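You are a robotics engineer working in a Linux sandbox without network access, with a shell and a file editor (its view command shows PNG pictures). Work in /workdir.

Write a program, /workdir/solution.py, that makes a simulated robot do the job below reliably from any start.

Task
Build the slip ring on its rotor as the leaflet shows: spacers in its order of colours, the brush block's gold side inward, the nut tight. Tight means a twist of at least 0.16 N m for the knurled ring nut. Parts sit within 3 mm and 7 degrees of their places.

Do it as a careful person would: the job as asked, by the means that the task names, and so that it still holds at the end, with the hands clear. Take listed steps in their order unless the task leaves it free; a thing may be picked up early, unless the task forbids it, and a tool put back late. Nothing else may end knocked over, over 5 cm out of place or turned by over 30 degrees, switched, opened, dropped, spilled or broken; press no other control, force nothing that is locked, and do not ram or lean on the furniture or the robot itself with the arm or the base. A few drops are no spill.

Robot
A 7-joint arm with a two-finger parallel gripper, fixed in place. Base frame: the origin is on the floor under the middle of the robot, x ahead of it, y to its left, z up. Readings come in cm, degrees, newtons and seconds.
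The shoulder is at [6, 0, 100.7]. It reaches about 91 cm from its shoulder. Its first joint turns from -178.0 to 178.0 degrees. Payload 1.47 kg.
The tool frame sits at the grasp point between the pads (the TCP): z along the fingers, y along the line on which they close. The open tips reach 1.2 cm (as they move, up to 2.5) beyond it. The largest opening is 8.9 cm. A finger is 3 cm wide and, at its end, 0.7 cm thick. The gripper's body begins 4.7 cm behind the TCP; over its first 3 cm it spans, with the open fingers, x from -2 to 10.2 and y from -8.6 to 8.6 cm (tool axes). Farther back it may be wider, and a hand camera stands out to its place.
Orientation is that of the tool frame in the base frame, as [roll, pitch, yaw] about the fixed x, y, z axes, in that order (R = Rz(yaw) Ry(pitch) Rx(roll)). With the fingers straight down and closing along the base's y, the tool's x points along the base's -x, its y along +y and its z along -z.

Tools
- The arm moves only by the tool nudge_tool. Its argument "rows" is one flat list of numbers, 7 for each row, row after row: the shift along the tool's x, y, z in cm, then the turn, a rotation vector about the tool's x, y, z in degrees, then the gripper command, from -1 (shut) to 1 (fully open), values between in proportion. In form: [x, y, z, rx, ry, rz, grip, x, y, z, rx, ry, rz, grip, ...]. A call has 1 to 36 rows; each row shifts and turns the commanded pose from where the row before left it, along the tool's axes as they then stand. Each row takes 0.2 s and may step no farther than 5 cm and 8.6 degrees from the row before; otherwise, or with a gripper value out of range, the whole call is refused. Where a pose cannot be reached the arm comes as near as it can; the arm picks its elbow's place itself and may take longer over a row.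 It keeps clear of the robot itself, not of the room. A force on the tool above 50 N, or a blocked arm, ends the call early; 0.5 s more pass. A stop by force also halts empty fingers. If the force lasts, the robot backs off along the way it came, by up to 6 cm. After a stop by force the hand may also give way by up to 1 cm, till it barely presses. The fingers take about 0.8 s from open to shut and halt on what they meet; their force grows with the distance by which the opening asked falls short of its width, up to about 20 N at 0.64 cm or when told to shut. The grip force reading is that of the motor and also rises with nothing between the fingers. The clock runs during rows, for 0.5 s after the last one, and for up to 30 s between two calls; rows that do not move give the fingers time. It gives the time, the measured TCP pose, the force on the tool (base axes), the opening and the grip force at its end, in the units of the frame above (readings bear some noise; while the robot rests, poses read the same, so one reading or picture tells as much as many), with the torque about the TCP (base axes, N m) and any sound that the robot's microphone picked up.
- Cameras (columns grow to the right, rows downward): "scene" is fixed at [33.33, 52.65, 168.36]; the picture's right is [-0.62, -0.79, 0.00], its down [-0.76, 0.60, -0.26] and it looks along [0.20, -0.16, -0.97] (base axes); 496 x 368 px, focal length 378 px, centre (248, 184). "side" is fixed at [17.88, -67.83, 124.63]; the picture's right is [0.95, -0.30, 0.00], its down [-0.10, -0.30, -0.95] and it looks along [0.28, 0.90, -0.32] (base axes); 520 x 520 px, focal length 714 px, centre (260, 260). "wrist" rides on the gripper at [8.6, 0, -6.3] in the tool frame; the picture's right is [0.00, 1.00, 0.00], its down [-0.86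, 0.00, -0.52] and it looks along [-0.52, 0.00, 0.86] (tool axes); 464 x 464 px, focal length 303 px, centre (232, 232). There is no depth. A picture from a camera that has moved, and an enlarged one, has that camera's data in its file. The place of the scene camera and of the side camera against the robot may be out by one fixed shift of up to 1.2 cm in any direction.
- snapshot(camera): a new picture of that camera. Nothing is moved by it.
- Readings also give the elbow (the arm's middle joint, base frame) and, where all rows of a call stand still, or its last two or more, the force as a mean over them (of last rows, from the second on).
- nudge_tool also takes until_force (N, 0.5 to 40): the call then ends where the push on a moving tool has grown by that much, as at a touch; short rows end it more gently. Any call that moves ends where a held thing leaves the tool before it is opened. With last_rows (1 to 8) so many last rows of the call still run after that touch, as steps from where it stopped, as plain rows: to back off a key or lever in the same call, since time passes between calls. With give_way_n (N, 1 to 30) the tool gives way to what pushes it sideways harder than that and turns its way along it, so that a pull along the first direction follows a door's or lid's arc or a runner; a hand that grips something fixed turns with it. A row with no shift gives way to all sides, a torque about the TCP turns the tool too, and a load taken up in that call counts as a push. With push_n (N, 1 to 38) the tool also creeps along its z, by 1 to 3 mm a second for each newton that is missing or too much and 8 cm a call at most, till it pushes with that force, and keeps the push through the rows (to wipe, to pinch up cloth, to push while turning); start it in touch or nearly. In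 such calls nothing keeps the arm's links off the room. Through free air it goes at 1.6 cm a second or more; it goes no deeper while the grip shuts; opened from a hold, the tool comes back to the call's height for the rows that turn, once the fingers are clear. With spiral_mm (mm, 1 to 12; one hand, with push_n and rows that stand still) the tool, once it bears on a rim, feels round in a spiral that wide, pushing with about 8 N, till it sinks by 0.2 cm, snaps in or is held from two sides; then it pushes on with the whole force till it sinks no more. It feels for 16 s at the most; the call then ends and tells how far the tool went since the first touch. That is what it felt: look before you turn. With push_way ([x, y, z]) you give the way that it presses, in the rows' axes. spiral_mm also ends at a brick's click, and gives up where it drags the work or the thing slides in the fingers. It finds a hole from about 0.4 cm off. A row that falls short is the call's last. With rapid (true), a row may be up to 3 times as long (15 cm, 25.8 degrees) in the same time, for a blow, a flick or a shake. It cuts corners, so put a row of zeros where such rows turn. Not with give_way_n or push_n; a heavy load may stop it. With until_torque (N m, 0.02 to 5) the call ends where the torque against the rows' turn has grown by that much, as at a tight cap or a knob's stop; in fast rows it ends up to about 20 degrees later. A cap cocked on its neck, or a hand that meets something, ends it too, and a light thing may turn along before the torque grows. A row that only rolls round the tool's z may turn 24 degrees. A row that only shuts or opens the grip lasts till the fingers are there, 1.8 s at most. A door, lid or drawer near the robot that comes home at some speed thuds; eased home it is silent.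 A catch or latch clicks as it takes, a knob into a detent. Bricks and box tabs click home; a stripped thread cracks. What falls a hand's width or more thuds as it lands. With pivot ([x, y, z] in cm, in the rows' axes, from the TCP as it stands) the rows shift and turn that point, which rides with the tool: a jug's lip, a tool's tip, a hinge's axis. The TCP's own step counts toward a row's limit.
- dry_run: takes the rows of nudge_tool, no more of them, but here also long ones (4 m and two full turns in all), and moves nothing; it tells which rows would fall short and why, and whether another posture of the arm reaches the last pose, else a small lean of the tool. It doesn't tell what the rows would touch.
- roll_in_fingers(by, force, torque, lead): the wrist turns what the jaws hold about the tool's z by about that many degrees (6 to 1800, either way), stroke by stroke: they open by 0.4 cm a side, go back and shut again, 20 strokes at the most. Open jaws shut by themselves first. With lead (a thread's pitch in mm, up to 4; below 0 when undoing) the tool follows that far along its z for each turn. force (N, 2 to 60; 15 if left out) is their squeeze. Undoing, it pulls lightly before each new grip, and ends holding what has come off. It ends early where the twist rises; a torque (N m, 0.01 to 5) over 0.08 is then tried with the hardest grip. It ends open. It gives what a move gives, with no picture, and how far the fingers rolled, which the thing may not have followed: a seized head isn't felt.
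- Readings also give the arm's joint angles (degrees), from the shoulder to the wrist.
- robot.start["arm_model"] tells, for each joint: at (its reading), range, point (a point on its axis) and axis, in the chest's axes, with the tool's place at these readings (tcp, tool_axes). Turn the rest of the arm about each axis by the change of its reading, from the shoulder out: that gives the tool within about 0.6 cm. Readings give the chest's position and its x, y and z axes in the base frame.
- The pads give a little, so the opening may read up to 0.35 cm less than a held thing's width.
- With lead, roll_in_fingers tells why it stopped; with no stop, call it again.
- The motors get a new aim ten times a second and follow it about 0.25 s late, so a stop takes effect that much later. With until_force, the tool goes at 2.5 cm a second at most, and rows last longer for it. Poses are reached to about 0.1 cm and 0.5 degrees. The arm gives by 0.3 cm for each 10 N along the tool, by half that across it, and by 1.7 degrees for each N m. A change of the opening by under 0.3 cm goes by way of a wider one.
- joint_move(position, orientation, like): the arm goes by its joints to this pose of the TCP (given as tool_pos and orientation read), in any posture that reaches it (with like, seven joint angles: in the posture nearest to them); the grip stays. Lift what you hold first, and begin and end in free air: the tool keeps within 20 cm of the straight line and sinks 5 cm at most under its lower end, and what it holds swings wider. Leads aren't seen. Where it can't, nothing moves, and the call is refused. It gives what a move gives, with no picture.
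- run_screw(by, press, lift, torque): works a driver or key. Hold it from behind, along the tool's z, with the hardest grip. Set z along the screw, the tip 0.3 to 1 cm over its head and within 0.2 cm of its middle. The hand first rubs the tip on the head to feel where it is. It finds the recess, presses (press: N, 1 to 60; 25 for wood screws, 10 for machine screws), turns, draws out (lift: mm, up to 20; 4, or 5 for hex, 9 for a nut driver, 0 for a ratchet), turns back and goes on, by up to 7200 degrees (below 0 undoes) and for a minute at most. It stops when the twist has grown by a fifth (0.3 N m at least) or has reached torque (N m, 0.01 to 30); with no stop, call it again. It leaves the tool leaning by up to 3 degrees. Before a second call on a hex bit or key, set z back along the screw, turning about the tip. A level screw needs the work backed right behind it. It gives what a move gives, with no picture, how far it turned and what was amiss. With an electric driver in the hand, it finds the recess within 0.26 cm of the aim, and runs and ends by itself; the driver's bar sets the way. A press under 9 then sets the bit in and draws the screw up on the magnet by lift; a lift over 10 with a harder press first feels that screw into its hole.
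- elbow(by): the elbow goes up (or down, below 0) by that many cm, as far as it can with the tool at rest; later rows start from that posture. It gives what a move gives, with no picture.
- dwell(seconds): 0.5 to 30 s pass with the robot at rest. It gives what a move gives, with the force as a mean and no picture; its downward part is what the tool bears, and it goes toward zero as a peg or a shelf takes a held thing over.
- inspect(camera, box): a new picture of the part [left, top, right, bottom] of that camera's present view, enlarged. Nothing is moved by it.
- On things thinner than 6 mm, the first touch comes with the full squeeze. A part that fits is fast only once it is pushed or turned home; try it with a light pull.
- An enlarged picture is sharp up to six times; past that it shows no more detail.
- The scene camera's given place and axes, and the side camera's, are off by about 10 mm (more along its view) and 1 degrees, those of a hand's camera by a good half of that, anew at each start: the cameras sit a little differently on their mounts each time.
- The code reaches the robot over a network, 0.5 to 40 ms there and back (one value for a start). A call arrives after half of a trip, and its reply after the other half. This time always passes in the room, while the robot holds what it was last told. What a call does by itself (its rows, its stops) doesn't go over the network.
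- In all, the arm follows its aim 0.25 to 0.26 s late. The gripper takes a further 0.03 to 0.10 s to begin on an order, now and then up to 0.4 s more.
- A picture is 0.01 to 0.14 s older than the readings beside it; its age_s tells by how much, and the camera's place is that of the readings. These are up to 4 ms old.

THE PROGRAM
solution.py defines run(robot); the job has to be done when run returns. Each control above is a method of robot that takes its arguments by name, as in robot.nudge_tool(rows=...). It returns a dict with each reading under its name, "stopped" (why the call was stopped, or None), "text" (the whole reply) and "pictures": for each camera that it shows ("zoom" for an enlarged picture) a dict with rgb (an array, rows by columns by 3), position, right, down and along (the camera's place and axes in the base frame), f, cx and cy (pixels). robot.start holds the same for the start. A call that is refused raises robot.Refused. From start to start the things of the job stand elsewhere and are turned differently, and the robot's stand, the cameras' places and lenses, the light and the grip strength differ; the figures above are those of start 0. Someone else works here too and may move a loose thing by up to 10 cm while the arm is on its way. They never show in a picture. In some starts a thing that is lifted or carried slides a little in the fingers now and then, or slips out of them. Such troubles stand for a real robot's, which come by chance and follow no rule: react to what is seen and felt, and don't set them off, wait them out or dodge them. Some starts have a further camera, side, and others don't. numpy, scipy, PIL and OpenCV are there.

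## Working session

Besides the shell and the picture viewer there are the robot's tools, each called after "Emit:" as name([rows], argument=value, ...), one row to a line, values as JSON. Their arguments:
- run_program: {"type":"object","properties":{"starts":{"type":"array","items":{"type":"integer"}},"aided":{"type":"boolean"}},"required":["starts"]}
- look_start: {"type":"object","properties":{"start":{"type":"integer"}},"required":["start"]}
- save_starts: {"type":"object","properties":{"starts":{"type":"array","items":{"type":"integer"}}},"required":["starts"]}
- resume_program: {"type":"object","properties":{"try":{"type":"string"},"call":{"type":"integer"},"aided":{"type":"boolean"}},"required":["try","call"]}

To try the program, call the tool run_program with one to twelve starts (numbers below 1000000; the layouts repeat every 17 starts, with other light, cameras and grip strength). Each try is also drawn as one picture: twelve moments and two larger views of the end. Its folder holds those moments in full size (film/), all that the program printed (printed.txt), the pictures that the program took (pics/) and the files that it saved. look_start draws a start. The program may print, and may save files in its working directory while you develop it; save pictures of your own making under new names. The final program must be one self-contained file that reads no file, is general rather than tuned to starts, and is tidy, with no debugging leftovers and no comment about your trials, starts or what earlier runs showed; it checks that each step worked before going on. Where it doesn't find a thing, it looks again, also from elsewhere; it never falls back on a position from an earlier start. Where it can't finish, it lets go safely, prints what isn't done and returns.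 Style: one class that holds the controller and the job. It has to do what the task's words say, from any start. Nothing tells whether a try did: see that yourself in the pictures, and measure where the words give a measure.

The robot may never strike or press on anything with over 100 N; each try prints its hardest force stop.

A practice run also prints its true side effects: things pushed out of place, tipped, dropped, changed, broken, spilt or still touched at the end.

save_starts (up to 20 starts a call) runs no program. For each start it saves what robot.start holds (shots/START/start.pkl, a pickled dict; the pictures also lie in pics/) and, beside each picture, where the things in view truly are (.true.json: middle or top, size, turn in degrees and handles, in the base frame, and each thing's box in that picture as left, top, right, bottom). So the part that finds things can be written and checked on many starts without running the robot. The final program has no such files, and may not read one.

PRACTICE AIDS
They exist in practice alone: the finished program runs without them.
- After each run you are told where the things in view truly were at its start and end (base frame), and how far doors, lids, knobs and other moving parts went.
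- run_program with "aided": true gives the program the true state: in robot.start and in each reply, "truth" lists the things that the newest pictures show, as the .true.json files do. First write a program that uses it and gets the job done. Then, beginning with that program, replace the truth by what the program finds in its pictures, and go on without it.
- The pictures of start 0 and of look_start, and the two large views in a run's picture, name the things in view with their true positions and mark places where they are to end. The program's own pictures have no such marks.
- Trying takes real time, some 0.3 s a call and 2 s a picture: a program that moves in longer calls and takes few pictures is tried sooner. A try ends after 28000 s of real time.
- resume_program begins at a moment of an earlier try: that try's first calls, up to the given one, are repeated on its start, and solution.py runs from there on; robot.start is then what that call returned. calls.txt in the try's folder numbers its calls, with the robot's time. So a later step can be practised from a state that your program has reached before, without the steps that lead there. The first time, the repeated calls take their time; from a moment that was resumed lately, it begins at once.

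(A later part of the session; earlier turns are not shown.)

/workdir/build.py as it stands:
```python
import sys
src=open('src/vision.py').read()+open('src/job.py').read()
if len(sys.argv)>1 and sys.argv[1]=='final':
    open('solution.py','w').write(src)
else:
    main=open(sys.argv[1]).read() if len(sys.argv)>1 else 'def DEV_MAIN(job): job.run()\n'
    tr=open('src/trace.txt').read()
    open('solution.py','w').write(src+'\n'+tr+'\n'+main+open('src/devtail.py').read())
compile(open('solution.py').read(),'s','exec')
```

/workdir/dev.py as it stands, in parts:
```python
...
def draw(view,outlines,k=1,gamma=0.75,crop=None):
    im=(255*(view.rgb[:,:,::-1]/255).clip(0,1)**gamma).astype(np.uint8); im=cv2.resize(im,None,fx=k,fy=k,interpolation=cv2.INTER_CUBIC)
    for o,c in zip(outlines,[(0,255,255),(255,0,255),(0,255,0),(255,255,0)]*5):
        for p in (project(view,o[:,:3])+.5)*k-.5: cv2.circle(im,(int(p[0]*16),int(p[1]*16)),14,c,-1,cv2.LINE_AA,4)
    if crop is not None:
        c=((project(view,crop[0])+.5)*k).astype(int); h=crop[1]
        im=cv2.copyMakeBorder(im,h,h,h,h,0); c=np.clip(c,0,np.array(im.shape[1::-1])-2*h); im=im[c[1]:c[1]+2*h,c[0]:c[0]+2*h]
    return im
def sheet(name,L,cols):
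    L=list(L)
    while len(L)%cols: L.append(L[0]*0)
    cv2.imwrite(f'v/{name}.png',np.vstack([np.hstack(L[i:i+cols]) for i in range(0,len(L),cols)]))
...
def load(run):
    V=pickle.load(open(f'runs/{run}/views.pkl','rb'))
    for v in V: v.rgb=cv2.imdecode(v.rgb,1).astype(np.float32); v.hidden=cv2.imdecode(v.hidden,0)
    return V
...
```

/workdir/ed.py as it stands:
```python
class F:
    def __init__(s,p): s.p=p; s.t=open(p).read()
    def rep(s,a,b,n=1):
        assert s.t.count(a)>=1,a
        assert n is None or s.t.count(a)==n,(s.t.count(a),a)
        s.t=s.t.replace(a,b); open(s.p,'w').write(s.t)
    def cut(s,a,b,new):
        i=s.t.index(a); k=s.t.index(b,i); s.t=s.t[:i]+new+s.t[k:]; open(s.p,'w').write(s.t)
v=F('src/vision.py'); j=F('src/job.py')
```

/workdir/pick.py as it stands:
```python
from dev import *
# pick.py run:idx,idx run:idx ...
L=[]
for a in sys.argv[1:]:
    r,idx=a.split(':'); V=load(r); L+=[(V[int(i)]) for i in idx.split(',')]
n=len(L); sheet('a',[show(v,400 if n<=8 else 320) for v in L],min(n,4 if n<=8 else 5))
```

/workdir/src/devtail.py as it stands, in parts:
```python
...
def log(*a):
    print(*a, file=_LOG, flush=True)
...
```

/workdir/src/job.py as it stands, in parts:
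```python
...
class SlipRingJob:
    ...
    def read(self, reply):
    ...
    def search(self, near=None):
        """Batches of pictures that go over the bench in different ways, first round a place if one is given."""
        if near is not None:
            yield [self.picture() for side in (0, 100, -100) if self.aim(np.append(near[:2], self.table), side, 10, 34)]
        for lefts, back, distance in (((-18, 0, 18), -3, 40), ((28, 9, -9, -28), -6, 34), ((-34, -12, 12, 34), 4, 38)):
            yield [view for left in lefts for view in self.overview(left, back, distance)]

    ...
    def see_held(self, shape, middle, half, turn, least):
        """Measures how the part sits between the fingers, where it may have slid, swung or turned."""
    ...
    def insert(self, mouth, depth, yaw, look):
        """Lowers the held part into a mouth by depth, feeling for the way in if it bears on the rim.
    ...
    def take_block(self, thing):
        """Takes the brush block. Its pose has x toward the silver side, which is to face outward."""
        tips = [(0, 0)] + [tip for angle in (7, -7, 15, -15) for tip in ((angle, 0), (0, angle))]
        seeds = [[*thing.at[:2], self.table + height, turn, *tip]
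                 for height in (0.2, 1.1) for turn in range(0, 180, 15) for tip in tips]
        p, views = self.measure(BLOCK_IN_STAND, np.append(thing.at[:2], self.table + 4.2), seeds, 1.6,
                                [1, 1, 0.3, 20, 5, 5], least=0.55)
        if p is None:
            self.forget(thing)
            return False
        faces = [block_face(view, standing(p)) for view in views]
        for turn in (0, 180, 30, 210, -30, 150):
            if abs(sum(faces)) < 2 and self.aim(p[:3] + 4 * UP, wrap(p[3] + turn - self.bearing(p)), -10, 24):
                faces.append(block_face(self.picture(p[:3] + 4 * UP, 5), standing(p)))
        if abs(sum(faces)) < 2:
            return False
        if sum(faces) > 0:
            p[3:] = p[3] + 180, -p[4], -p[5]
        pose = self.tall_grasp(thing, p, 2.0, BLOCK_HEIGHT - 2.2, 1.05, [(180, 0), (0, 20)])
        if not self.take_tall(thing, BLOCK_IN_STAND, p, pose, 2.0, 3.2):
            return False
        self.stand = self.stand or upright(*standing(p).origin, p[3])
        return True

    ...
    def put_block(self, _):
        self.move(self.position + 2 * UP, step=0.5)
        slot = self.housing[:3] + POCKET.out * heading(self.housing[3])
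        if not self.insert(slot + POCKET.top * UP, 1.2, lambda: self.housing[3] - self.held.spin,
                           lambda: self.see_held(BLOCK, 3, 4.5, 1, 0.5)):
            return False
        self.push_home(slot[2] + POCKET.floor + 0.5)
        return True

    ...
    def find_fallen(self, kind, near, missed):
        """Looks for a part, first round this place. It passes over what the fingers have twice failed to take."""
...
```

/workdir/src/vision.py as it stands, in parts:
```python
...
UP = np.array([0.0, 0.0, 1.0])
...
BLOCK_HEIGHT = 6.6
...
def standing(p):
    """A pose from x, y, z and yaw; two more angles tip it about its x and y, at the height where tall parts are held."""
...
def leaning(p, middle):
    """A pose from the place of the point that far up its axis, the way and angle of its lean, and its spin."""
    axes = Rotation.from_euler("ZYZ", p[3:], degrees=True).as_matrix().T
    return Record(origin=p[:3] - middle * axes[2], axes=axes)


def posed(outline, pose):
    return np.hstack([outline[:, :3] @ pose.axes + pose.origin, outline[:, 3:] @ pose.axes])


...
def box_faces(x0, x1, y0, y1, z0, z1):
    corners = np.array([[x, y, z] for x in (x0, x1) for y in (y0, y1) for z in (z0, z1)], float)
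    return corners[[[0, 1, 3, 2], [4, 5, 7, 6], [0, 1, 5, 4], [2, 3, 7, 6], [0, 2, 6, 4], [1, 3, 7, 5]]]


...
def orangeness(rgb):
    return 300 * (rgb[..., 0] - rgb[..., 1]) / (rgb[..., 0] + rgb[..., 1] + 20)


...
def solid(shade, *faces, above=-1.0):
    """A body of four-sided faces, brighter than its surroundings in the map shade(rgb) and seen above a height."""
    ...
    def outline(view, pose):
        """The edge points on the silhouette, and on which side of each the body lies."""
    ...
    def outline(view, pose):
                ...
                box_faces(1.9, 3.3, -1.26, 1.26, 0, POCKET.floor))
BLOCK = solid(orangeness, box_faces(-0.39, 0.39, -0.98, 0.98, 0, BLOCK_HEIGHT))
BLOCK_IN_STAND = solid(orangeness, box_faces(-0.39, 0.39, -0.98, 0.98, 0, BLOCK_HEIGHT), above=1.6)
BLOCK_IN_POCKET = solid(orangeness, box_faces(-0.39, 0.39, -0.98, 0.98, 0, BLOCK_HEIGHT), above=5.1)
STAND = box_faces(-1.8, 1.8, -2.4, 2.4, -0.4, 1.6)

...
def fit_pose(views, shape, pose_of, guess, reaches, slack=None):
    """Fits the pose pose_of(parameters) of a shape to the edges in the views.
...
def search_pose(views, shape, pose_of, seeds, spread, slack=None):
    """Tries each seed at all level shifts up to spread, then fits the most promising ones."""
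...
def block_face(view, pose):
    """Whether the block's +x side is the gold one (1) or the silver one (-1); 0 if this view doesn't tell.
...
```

```bash
cd /workdir && sed -n 75,135p runs/023_start129/log.txt | sed -E 's/ j\[[^]]*\]//; s/.push_way[^}]*//' | cut -c1-170; grep -n "block_face\|take_block\|tall_grasp" runs/023_start129/log.txt | tail -24 | cut -c1-120 | tr '\n' ';'; python3 pick.py 023_start129:16,19,23,27,121,122,123,124
```

```text
add(x)
==== SLIP cover
ring_grasp(<kind=cover at=[ 34.36 -46.71  73.95]>) -> None
draw_clear([ 34.36 -46.71  74.35], <kind=cover at=[ 34.36 -46.71  73.95]>) -> None
take_ring(<kind=cover at=[ 34.36 -46.71  73.95]>) -> False
  #44 nudge n14  t1919.1 [12.78, -53.24, 104.35] [-179.9, -27.9, -83.1] F[0.0, 0.6, 0.0] gap8.83
  #45 snapshot view17
  #46 nudge n6  t1921.0 [24.65, -40.35, 104.28] [180.0, -28.1, -65.2] F[1.0, 0.6, 0.1] gap8.83
  #47 snapshot view18
  #48 nudge n6  t1922.9 [36.65, -28.45, 104.37] [179.8, -28.1, -42.8] F[0.6, 0.4, 0.6] gap8.83
  #49 snapshot view19
NEW purple [ 38.85 -35.35] 2.6; brass [ 37.67 -41.87] 2.6; red [ 18.9  -41.99] 2.6; brass [ 22.63 -31.04] 2.5; bearing [ 15.93 -43.4 ] 2.4; housing [ 34.   -53.96] 1.9; g
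ring_grasp(<kind=cover at=[ 34.32 -46.68  73.95]>) -> None
draw_clear([ 34.32 -46.68  74.35], <kind=cover at=[ 34.32 -46.68  73.95]>) -> None
take_ring(<kind=cover at=[ 34.32 -46.68  73.95]>) -> False
  #50 nudge n4  t1930.5 [41.05, -19.61, 98.19] [-180.0, -27.9, -29.0] F[1.1, -0.2, 0.8] gap8.83
  #51 snapshot view20
  #52 nudge n6  t1932.4 [28.7, -32.14, 98.17] [-179.6, -28.1, -55.2] F[0.7, -0.6, -0.4] gap8.83
  #53 snapshot view21
  #54 nudge n6  t1934.4 [16.59, -44.49, 98.33] [179.7, -28.0, -76.3] F[0.8, -0.2, 0.4] gap8.83
  #55 snapshot view22
  #56 nudge n7  t1936.5 [3.89, -57.52, 98.23] [-179.9, -27.6, -92.0] F[-0.1, 0.1, -0.2] gap8.83
  #57 snapshot view23
NEW purple [ 38.85 -35.4 ] 2.7; brass [ 37.71 -41.85] 2.7; bearing [ 15.89 -43.44] 2.5; red [ 18.88 -42.  ] 2.2; blue [ 45.29 -35.73] 1.9; green [ 43.06 -43.39] 1.9; nut 
ring_grasp(<kind=cover at=[ 34.35 -46.68  73.95]>) -> None
draw_clear([ 34.35 -46.68  74.35], <kind=cover at=[ 34.35 -46.68  73.95]>) -> None
take_ring(<kind=cover at=[ 34.35 -46.68  73.95]>) -> False
  #58 nudge n5  t1944.4 [6.6, -69.24, 102.41] [179.6, -28.2, -89.3] F[0.2, 0.4, -0.3] gap8.83
  #59 snapshot view24
  #60 nudge n8  t1946.7 [21.61, -53.89, 102.37] [180.0, -28.5, -73.8] F[-0.2, 0.2, -0.3] gap8.83
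  #61 snapshot view25
  #62 nudge n8  t1949.0 [37.59, -37.27, 102.37] [-179.9, -27.9, -50.2] F[-0.1, 0.5, 0.4] gap8.83
  #63 snapshot view26
  #64 nudge n7  t1951.0 [52.55, -22.9, 102.43] [-179.7, -27.7, -26.0] F[0.4, 0.0, -0.2] gap8.83
  #65 snapshot view27
NEW blue [ 45.26 -35.7 ] 2.8; green [ 43.03 -43.36] 2.7; bearing [ 15.88 -43.45] 2.6; brass [ 51.28 -29.1 ] 1.8; bearing [ 34.47 -21.31] 1.8; brass [ 37.71 -41.91] 1.7; b
ring_grasp(<kind=cover at=[ 34.35 -46.68  73.95]>) -> None
  #66 nudge n11  t1961.4 [34.02, -46.76, 90.45] [-180.0, 10.0, 16.2] F[-0.6, 1.0, -0.2] gap0.01
  #67 nudge n24 {'until_force': 5} t1966.8 [34.28, -46.79, 78.52] [179.9, 9.9, 16.2] F[-0.2, 0.5, -0.1] gap0.01
lower([ 34.04 -46.77  78.5 ], 16.27) -> 0.02
  #68 nudge n15 {'until_force': 3} t1968.5 [34.21, -46.84, 78.25] [-180.0, 9.9, 16.2] F[-0.4, 0.4, -0.1] gap0.01 stopped in row 5: the force on the tool changed by as muc
lower([ 34.04 -46.77  76.3 ], 16.27) -> 1.95
  #69 nudge n10 {'push_n': 4, } t1971.0 [33.46, -42.8, 77.86] [179.9, 9.9, 16.2] F[-0.2, 0.1, -0.1] gap0.01
  #70 nudge n7  t1973.0 [33.39, -42.89, 90.43] [179.9, 9.9, 16.2] F[0.2, -0.2, 0.1] gap0.01
draw_clear([ 34.35 -46.68  74.35], <kind=cover at=[ 34.35 -46.68  73.95]>) -> None
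take_ring(<kind=cover at=[ 34.35 -46.68  73.95]>) -> False
  #71 nudge n12  t1976.0 [30.23, -49.41, 98.0] [179.9, -9.8, -64.0] F[0.3, 0.0, 0.7] gap8.89
  #72 snapshot view28
  #73 nudge n15  t1979.7 [31.75, -41.92, 97.96] [179.6, -10.0, 36.5] F[1.0, -0.2, -0.4] gap8.89
  #74 snapshot view29
  #75 nudge n29  t1986.2 [23.19, -46.37, 97.89] [179.9, -9.9, -164.5] F[0.3, 0.4, -0.8] gap8.89
  #76 snapshot view30
NEW cover [ 34.37 -46.47] 2.5
  #77 nudge n34  t1997.0 [36.73, -40.73, 90.93] [-179.8, 5.2, 66.6] F[-0.1, 0.8, -0.4] gap8.89
  #78 inspect view31
  #79 nudge n36  t2004.9 [28.17, -45.98, 90.86] [179.9, 5.1, 176.5] F[0.6, 0.4, 0.3] gap8.89
  #80 inspect view32
search_pose() -> ([ 34.4  -46.46  74.38  52.59   0.56   0.02], 0.84)
measure(<>, [ 34.37 -46.47  75.45]) -> ([ 34.4  -46.46  74.38  52.59   0.56   0.02], (<>, <>))
find_fallen(cover, [ 27.9  -44.94  73.95]) -> <>
retrieve(cover, [ 27.9  -44.94  73.95]) -> None
367:take_block(<kind=block at=[ 36.06 -44.24  73.95]>) -> False;383:take_block(<kind=block at=[ -6.76 -77.5   73.95]>) -> False;560:block_face() -> -1.00;561:block_face() -> 1.00;564:block_face() -> -1.00;567:block_face() -> 1.00;570:block_face() -> 0;573:block_face() -> 1.00;576:block_face() -> -1.00;579:block_face() -> 1.00;580:take_block(<kind=block at=[  8.77 -55.53  73.95]>) -> False;587:block_face() -> -1.00;588:block_face() -> 1.00;591:block_face() -> -1.00;594:block_face() -> 1.00;597:block_face() -> 0;600:block_face() -> 1.00;603:block_face() -> -1.00;606:block_face() -> 1.00;607:take_block(<kind=block at=[  8.77 -55.53  73.95]>) -> False;614:block_face() -> 1.00;615:block_face() -> 1.00;616:tall_grasp(<kind=block at=[  8.77 -55.53  73.95]>, [  8.81 -55.52  73.83 188.97   0.18   0.45]) -> ([  7.77 -55.68  ;631:take_block(<kind=block at=[  8.85 -55.53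  73.83]>) -> True;
```

View /workdir/v/a.png

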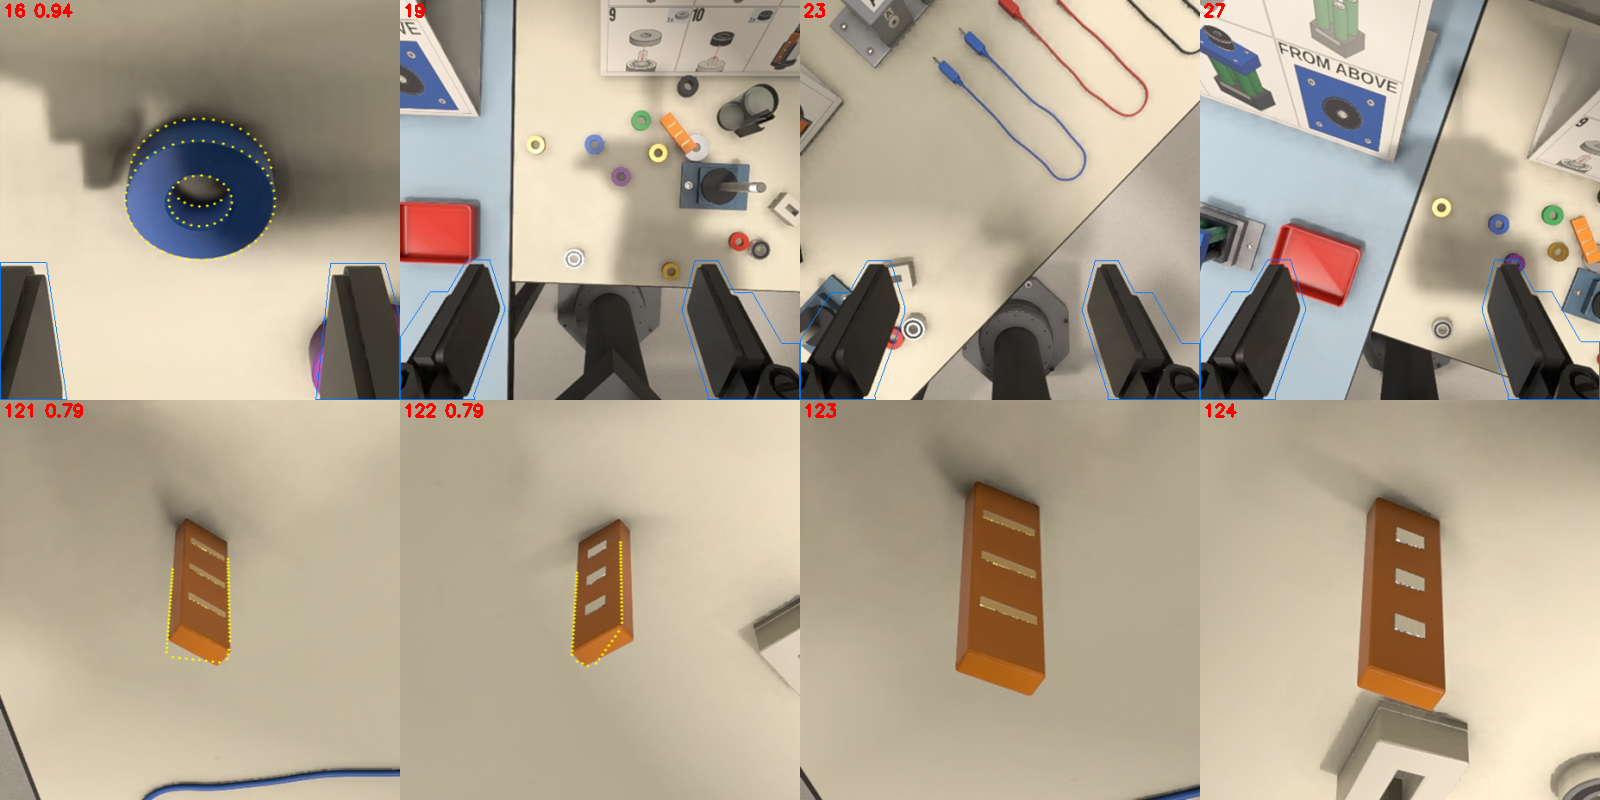

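```bash
cd /workdir && sed -n '552,560p;581,587p;608,614p' runs/023_start129/log.txt | grep search_pose; cat t_tip.py | head -40; ls -la runs/0{19,20}*/views.pkl runs/01[678]*/views.pkl 2>/dev/null | awk '{print $5,$9}'
```

```text
search_pose() -> ([  8.57 -55.6   73.87  29.43  -0.22  -0.08], 0.79)
search_pose() -> ([  8.55 -55.59  73.93  29.53  -0.28  -0.11], 0.79)
search_pose() -> ([  8.81 -55.52  73.83   8.97  -0.18  -0.45], 0.73)
from dev import *
import re,os,glob
np.set_printoptions(precision=2)
TIPS=[(0,0)]+[t for a in (7,-7,15,-15) for t in ((a,0),(0,a))]
for run in sorted(glob.glob('runs/019*')+glob.glob('runs/020*')):
    if not os.path.exists(run+'/views.pkl'): continue
    V=load(run[5:]); view=0; lines=open(run+'/log.txt').read().split('\n'); n=0; cases=[]
    for i,l in enumerate(lines):
        m=re.search(r'view(\d+)$',l); view=int(m[1]) if m else view
        m=re.match(r'measure\(<>, \[([^\]]*)\]\) -> \((None|\[[^\]]*\]), \((.*)\)\)',l)
        if m and (lines[i+1].startswith('block_face') or lines[i+1].startswith('take_block') and m[3].count('<>')==4):
            k=m[3].count('<>'); cases.append((view-k+1,np.array(m[1].split(),float),m[2]))
    if '106' in run: cases+=[(128,np.array([53.2,35.1,78.2]),'x'),(189,np.array([53.4,35.8,78.2]),'x'),(215,np.array([53.6,37.8,78.2]),'x')]
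    for first,at,old in cases[:2]+cases[2:][-3:]:
        t=time.time(); views=V[first:first+2]
        seeds=[[*at[:2],at[2]-4.2+h,turn,*tip] for h in (0.2,1.1) for turn in range(0,180,15) for tip in TIPS]
        p,q=search_pose(views,BLOCK_IN_STAND,standing,seeds,1.6,[1,1,0.3,20,5,5])
        print(run[5:],first,old,p,round(q,2),[block_face(v,standing(p)) for v in views],round(time.time()-t,1))
    del V
7109295 runs/016_start109/views.pkl
8288964 runs/016_start111/views.pkl
10255160 runs/016_start113/views.pkl
32247864 runs/017_start111/views.pkl
26575403 runs/017_start113/views.pkl
5 runs/018_start10/views.pkl
22250463 runs/019_start102/views.pkl
29956535 runs/019_start104/views.pkl
19591779 runs/019_start105/views.pkl
24138050 runs/019_start111/views.pkl
20484260 runs/019_start112/views.pkl
18620778 runs/019_start113/views.pkl
63235890 runs/020_start106/views.pkl
40636656 runs/020_start108/views.pkl
97278134 runs/020_start114/views.pkl
53077649 runs/020_start116/views.pkl
```

```bash
cd /workdir && cat > /tmp/b.py <<'EOF'
import sys; sys.path.insert(0,'/workdir')
from dev import *
V=load('023_start129'); views=V[121:123]; pickle.dump(V[121:139],open('data/blk129.pkl','wb'))
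L=[]
for g in ([8.57,-55.6,73.87,29.43,-0.22,-0.08],[8.8,-55.5,73.83,9,0,0]):
    p,q=fit_pose(views,BLOCK_IN_STAND,standing,g,(0.3,0.2,0.12,0.08),[1,1,0.3,20,5,5]); print(p,q)
    for w in views:
        o=posed(BLOCK_IN_STAND.outline(w,standing(p))[0],standing(p)); print(len(o), w.rgb.shape)
        L.append(draw(w,[o],2,crop=(p[:3]+4*UP,200)))
sheet('a',L,4)
EOF
python3 /tmp/b.py
```

```text
[  8.566 -55.597  73.859  29.453  -0.21   -0.06 ] 0.7951037089029948
57 (464, 464, 3)
57 (464, 464, 3)
[  8.788 -55.522  73.846   9.062  -0.258  -0.522] 0.7316667657149466
57 (464, 464, 3)
57 (464, 464, 3)
```

View /workdir/v/a.png

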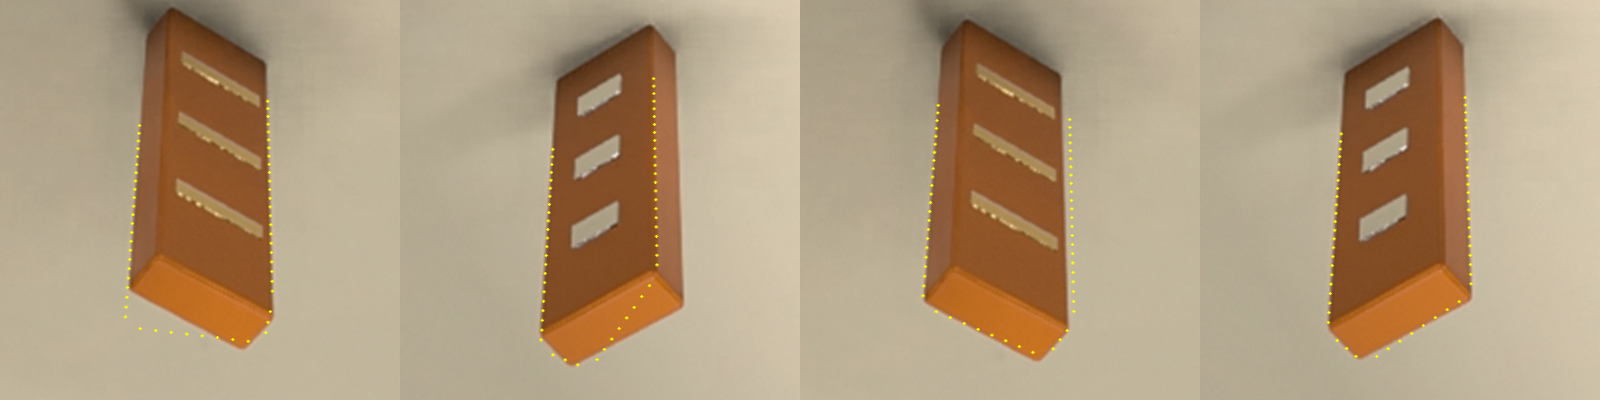

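```bash
cd /workdir && cat > /tmp/b.py <<'EOF'
import sys; sys.path.insert(0,'/workdir')
from dev import *
V=pickle.load(open('data/blk129.pkl','rb')); views=V[:2]
L=[]
for yaw in (-15,-8,0,4,8,15):
    p,q=fit_pose(views,BLOCK_IN_STAND,standing,[8.8,-55.5,73.83,yaw,0,0],(0.3,0.2,0.12,0.08),[1,1,0.3,20,5,5]); print(yaw,p,q)
for yaw in (4,):
    p,q=fit_pose(V[:8],BLOCK_IN_STAND,standing,[8.8,-55.5,73.83,yaw,0,0],(0.3,0.2,0.12,0.08),[1,1,0.3,20,5,5]); print('all',yaw,p,q)
for w in views:
    o=posed(BLOCK_IN_STAND.outline(w,standing(p))[0],standing(p))
    L.append(draw(w,[o],2,crop=(p[:3]+4*UP,200)))
    w2=Record(**vars(w)); w2.rgb=np.repeat((orangeness(w.rgb)*2.2).clip(0,255)[...,None],3,-1); L.append(draw(w2,[],2,1,crop=(p[:3]+4*UP,200)))
sheet('a',L,4)
EOF
python3 /tmp/b.py
```

```text
-15 [  8.724 -55.537  73.83   -4.132  -0.052   0.019] 0.7229206687525699
-8 [  8.756 -55.524  73.854   1.784  -0.176   0.014] 0.5935144926372328
0 [  8.764 -55.523  73.854   3.842  -0.237  -0.344] 0.5848867182146039
4 [  8.777 -55.521  73.847   7.049  -0.18   -0.614] 0.7663432338781524
8 [  8.788 -55.522  73.845   8.816  -0.194  -0.467] 0.7316637541118421
15 [  8.79  -55.522  73.846   9.184  -0.252  -0.496] 0.7318569651821203
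all 4 [  8.758 -55.498  73.881  -0.345  -0.061   0.069] 0.9105249656199379
```

View /workdir/v/a.png

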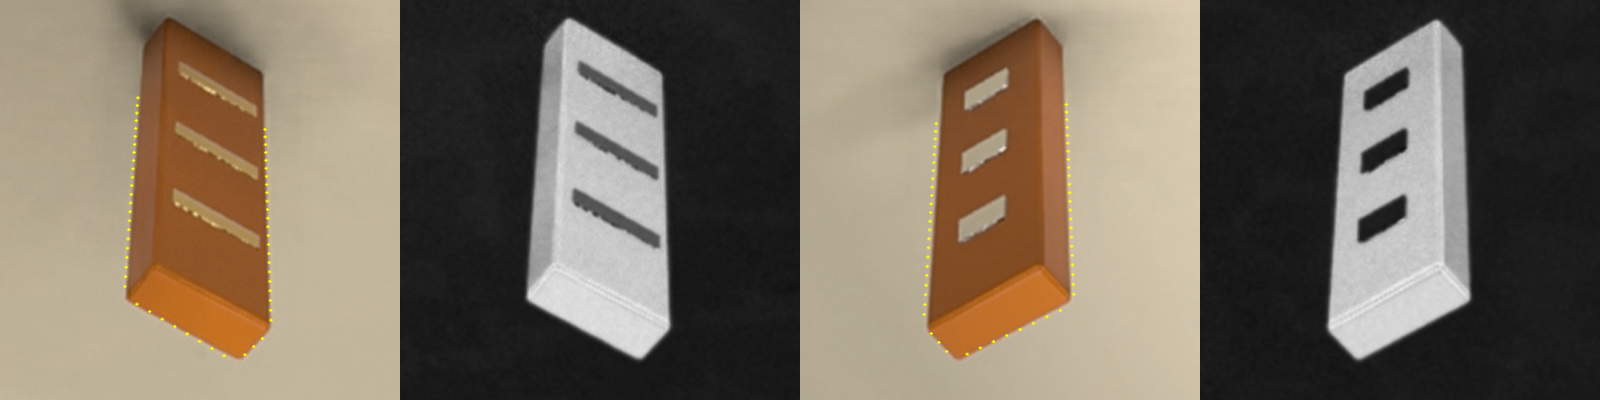

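```bash
cd /workdir && cat > /tmp/c.py <<'EOF'
import sys; sys.path.insert(0,'/workdir')
from dev import *
import re,os,glob,json
C=[]
for run in sorted(glob.glob('runs/019*')+glob.glob('runs/02[0134]*')):
    if not os.path.exists(run+'/views.pkl'): continue
    S=int(run.split('start')[1])%17
    T=[t for f in glob.glob(f'shots/{S}/pics/*.true.json') for t in json.load(open(f))['things'] if t['name']=='orange brush block']
    try: V=load(run[5:])
    except Exception as e: print(run,e); continue
    view=0; lines=open(run+'/log.txt').read().split('\n')
    for i,l in enumerate(lines):
        m=re.search(r'view(\d+)$',l); view=int(m[1]) if m else view
        m=re.match(r'measure\(<>, \[([^\]]*)\]\) -> \((\[[^\]]*\]), \((.*)\)\)',l)
        if m:
            k=m[3].count('<>'); at=np.array(m[1].split(),float); p=np.array(m[2][1:-1].split(),float); nxt=lines[i+1]
            kind='stand' if nxt.startswith('block_face') else 'pocket' if nxt.startswith('block_lift') else 'fallen' if (len(p)==6 and (nxt.startswith('block_end') or nxt.startswith('find_fallen(block'))) else None
            if kind:
                true=T[0]['yaw'] if T and kind=='stand' and np.linalg.norm(p[:2]-T[0]['centre'][:2])<0.6 else None
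                C.append(Record(run=run[5:],kind=kind,views=V[view-k+1:view+1],at=at,p=p,true=true))
        if l.startswith('HELD block'):
            m=[x for x in lines[:i] if x.startswith('search_pose')][-2]
            C.append(Record(run=run[5:],kind='held',views=[V[view]],p=np.array(re.search(r'\[([^\]]*)\]',m)[1].split(),float),true=None))
for c in C:
    for v in c.views: v.rgb=np.uint8(v.rgb); v.marks=[]
import collections; print(collections.Counter((c.kind,c.true is not None) for c in C))
for k in ('stand','pocket','fallen','held'): pickle.dump([c for c in C if c.kind==k],open(f'data/blk_{k}.pkl','wb'))
EOF
python3 /tmp/c.py; ls -la data | tail; nproc
```

```text
Counter({('fallen', False): 36, ('stand', False): 21, ('pocket', False): 19, ('stand', True): 11, ('held', False): 9})
drwxr-xr-x 13 agent agent     4096 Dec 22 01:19 ..
-rw-r--r--  1 agent agent 10990791 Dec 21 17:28 a10.pkl
-rw-r--r--  1 agent agent 10990636 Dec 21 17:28 a13.pkl
-rw-r--r--  1 agent agent 10990796 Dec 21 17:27 a4.pkl
-rw-r--r--  1 agent agent 10990778 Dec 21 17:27 a7.pkl
-rw-r--r--  1 agent agent 50409946 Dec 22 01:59 blk129.pkl
-rw-r--r--  1 agent agent 62066882 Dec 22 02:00 blk_fallen.pkl
-rw-r--r--  1 agent agent  7761926 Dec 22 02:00 blk_held.pkl
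-rw-r--r--  1 agent agent 32757928 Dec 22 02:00 blk_pocket.pkl
-rw-r--r--  1 agent agent 56895395 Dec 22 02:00 blk_stand.pkl
2
```

```bash
cd /workdir && cat > /tmp/b.py <<'EOF'
import sys; sys.path.insert(0,'/workdir')
from dev import *
def prism(a,b,c,h):
    pts=[(a,b-c),(a-c,b),(c-a,b),(-a,b-c),(-a,c-b),(c-a,-b),(a-c,-b),(a,c-b)]
    P=np.array(pts); Q=np.roll(P,-1,0); lo=lambda P,z:np.column_stack([P,np.full(len(P),z)])
    sides=np.stack([lo(P,0),lo(Q,0),lo(Q,h),lo(P,h)],1)
    return sides
C=pickle.load(open('data/blk_stand.pkl','rb'))
for c in C:
    for v in c.views: v.rgb=np.float32(v.rgb)
def cap(a,b,c,h): 
    return np.concatenate([box_faces(-a+c,a-c,-b,b,0,h),box_faces(-a,a,-b+c,b-c,0,h)])
for name,faces in [('box',box_faces(-.39,.39,-.98,.98,0,6.6)),('box.37',box_faces(-.37,.37,-.97,.97,0,6.6)),('box.35',box_faces(-.35,.35,-.95,.95,0,6.6)),('box.35h',box_faces(-.35,.35,-.95,.95,0,6.55)),('box.33',box_faces(-.33,.33,-.93,.93,0,6.6)),('cap.06',cap(.4,1,.08,6.6)),('cap.12',cap(.4,1,.12,6.6))]:
  for k in (1,3):
    sh=solid(lambda rgb:orangeness(rgb)/k,faces,above=1.6); Q=[];E=[]
    for c in C:
        g=np.append(c.p,[0,0])[:6]
        fits=[fit_pose(c.views,sh,standing,g+[0,0,0,d,0,0],(0.3,0.2,0.12,0.08),[1,1,0.3,20,5,5]) for d in (-7,7)]
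        p,q=max(fits,key=lambda f:f[1]); Q.append(q)
        if c.true is not None: E.append((p[3]-c.true)%180-90)
    print(name,k,'q',np.percentile(Q,[0,10,50]),'err',np.round(E,1))
EOF
python3 /tmp/b.py
```

```text
box 1 q [0.561 0.721 0.813] err [ 2.5 -2.2  1.8 -2.4 -3.2  0.6 -1.5 -2.4  1.4 -1.  -2.5]
box 3 q [0.446 0.606 0.709] err [ 2.5 -2.2  1.6 -2.3 -3.4  1.9 -1.5 -2.4  1.4 -1.  -2.9]
box.37 1 q [0.546 0.805 0.946] err [ 1.  -0.5  0.1 -0.  -1.1  1.5 -0.4 -0.8  0.3  0.2 -0.3]
box.37 3 q [0.437 0.641 0.792] err [ 1.  -0.5  0.1 -0.  -1.   1.3 -0.4 -0.9  0.3  0.2 -0.2]
box.35 1 q [0.549 0.815 0.946] err [-0.6  0.6 -1.1  0.6 -0.2  0.6  1.5  1.  -0.8  1.6  0.5]
box.35 3 q [0.434 0.655 0.785] err [-0.6  0.5 -1.1  0.6 -0.1  0.6  1.4  0.9 -0.2  1.6  0.5]
box.35h 1 q [0.535 0.819 0.938] err [-0.6  0.6 -1.1  0.6 -0.2  0.7  1.5  0.9 -0.8  1.6  0.5]
box.35h 3 q [0.437 0.658 0.784] err [-0.6  0.5 -1.1  0.6 -0.2  0.5  1.4  0.8 -0.1  1.5  0.5]
box.33 1 q [0.532 0.681 0.795] err [-2.4  1.9 -2.8  2.2  2.2  7.7  3.4  3.2  1.9  2.9  1.8]
box.33 3 q [0.432 0.598 0.657] err [-2.3 -2.8 -2.7  2.3  2.5 -0.3  3.3  3.1  2.  -3.9  1.7]
cap.06 1 q [0.568 0.721 0.964] err [ 1.9 -1.4  0.9  0.  -0.8  0.7 -0.9 -1.7  1.3 -1.   0.2]
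cap.06 3 q [0.457 0.535 0.808] err [ 1.9 -1.2  0.8  0.  -0.9  0.8 -0.9 -1.7  1.3 -1.   0.1]
cap.12 1 q [0.571 0.761 0.959] err [ 1.  -1.1  0.6 -0.5 -1.1  0.6 -0.2 -0.6  1.2 -0.7 -0.4]
cap.12 3 q [0.458 0.587 0.8  ] err [ 1.  -1.1  0.6 -0.6 -1.1  0.6 -0.2 -0.6  1.4 -0.7 -0.4]
```

```bash
cd /workdir && cat > /tmp/b.py <<'EOF'
import sys; sys.path.insert(0,'/workdir')
from dev import *
def L(k):
    C=pickle.load(open(f'data/blk_{k}.pkl','rb'))
    for c in C:
        for v in c.views: v.rgb=np.float32(v.rgb)
    return C
TIPS=[(0,0)]+[t for a in (7,-7,15,-15) for t in ((a,0),(0,a))]
old=box_faces(-.39,.39,-.98,.98,0,6.6); new=box_faces(-.365,.365,-.96,.96,0,6.6)
which=sys.argv[1]
if which=='stand':
  C=L('stand')
  for k in (1,2):
    sh=solid(lambda rgb:orangeness(rgb)/k,new,above=1.6); Q=[];E=[];D=[];F=[]
    for c in C:
        seeds=[[*c.at[:2],c.at[2]-4.2+h,turn,*tip] for h in (0.2,1.1) for turn in range(0,180,15) for tip in TIPS]
        p,q=search_pose(c.views,sh,standing,seeds,1.6,[1,1,0.3,20,5,5]); Q.append(q); D.append((p[3]-c.p[3]+90)%180-90); F.append(abs(sum(block_face(v,standing(p)) for v in c.views)))
        if c.true is not None: E.append((p[3]-c.true)%180-90)
    print(k,'q',np.round(Q,2),'\n err',np.round(E,1),'\n change',np.round(D),'\n faces',np.array(F,int))
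else:
  for kind,above in (('pocket',5.1),('fallen',-1),('held',-1)):
    C=L(kind)
    for name,faces,k in (('old',old,1),('new',new,1),('new',new,2)):
        sh=solid(lambda rgb:orangeness(rgb)/k,faces,above=above); Q=[]; Z=[]
        for c in C:
            po=(lambda p:leaning(p,3.3)) if kind=='fallen' else (lambda p:standing(p[:4]))
            g=c.p if kind=='fallen' else c.p[:4]
            p,q=fit_pose(c.views,sh,po,g,(0.3,0.2,0.12,0.08),{'pocket':[0.3,0.3,0.5,5],'fallen':[1,1,.3,10,5,10],'held':[.5,.5,.3,1]}[kind]); Q.append(q); Z.append(p[2])
        print(kind,name,k,np.percentile(Q,[0,10,25,50,90]),np.percentile(Z,[10,50,90]))
EOF
python3 /tmp/b.py stand > /tmp/o1 & python3 /tmp/b.py x; wait; cat /tmp/o1
```

```text
pocket old 1 [0.759 0.777 0.873 0.892 0.924] [77.023 77.088 77.17 ]
pocket new 1 [0.799 0.841 0.856 0.871 0.933] [77.073 77.125 77.213]
pocket new 2 [0.743 0.777 0.793 0.804 0.879] [77.073 77.125 77.213]
fallen old 1 [0.505 0.543 0.663 0.808 0.867] [74.387 74.899 77.494]
fallen new 1 [0.507 0.572 0.736 0.849 0.983] [74.396 74.932 77.531]
fallen new 2 [0.477 0.541 0.688 0.807 0.939] [74.396 74.936 77.58 ]
held old 1 [0.959 0.97  0.973 0.975 0.976] [87.956 88.079 88.244]
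held new 1 [0.923 0.934 0.938 0.974 0.975] [88.07  88.213 88.376]
held new 2 [0.872 0.88  0.895 0.905 0.909] [88.068 88.21  88.374]
1 q [0.98 0.98 0.96 0.97 0.98 0.98 0.98 0.91 0.96 0.98 0.96 0.95 0.96 0.88 0.96 0.89 0.91 0.88 0.98 0.93 0.98 0.97 0.99 0.84 0.98 0.98 0.53 0.56 0.98 0.98 0.98 0.98] 
 err [ 0.5 -0.1 -0.4  0.3 -0.5  1.1  0.2 -0.3  0.   0.6  0.2] 
 change [ -2.  -2.   2.  -2.   3.   3.  -0.  -2.   2.   0.   3.   1.   5.   1.   6.   1.   0.  -2.   1.   2.  -1.  -1.   0.   2.   3.   3.  -2.  -2. -26. -26.  -6.   3.] 
 faces [1 1 1 1 2 2 1 1 1 2 1 2 1 1 1 1 1 2 2 1 2 1 2 1 2 2 0 0 2 2 2 2]
2 q [0.92 0.92 0.87 0.9  0.93 0.92 0.92 0.84 0.9  0.93 0.88 0.9  0.83 0.82 0.88 0.83 0.83 0.89 0.93 0.88 0.94 0.9  0.95 0.74 0.94 0.93 0.49 0.51 0.93 0.93 0.93 0.93] 
 err [ 0.5 -0.1 -0.4  0.3 -0.5  1.1  0.3 -0.3  0.1  0.6  0.2] 
 change [ -2.  -2.   2.  -2.   3.   3.  -0.  -2.   2.   0.   3.   1.   1.   1.   6.   1.  -0.   2.   1.   2.  -1.  -1.   0.   2.   3.   3.  -2.  -2. -26. -26.  -6.   3.] 
 faces [1 1 1 1 2 2 1 1 1 2 1 2 1 1 1 1 1 2 2 1 2 1 2 1 2 2 0 0 2 2 2 2]
```

```bash
cd /workdir && cat > /tmp/e.py <<'EOF'
from ed import *
v.cut('BLOCK = solid(orangeness','STAND = box_faces','''# The block's rounded edges make it look slimmer from aslant than it does face on, between the fingers.
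BLOCK, BLOCK_IN_STAND, BLOCK_IN_POCKET = (
    solid(orangeness, box_faces(-0.365, 0.365, -0.96, 0.96, 0, BLOCK_HEIGHT), above=low) for low in (-1, 1.6, 5.1))
BLOCK_IN_HAND = solid(orangeness, box_faces(-0.39, 0.39, -0.98, 0.98, 0, BLOCK_HEIGHT))
''')
j.rep('self.see_held(BLOCK, 3,','self.see_held(BLOCK_IN_HAND, 3,')
j.rep('[1, 1, 0.3, 20, 5, 5], least=0.55)','[1, 1, 0.3, 20, 5, 5], least=0.64)')
EOF
python3 /tmp/e.py && rm data/blk*.pkl runs/02[0134]*/views.pkl && python3 build.py
```

```text
(no output)
```

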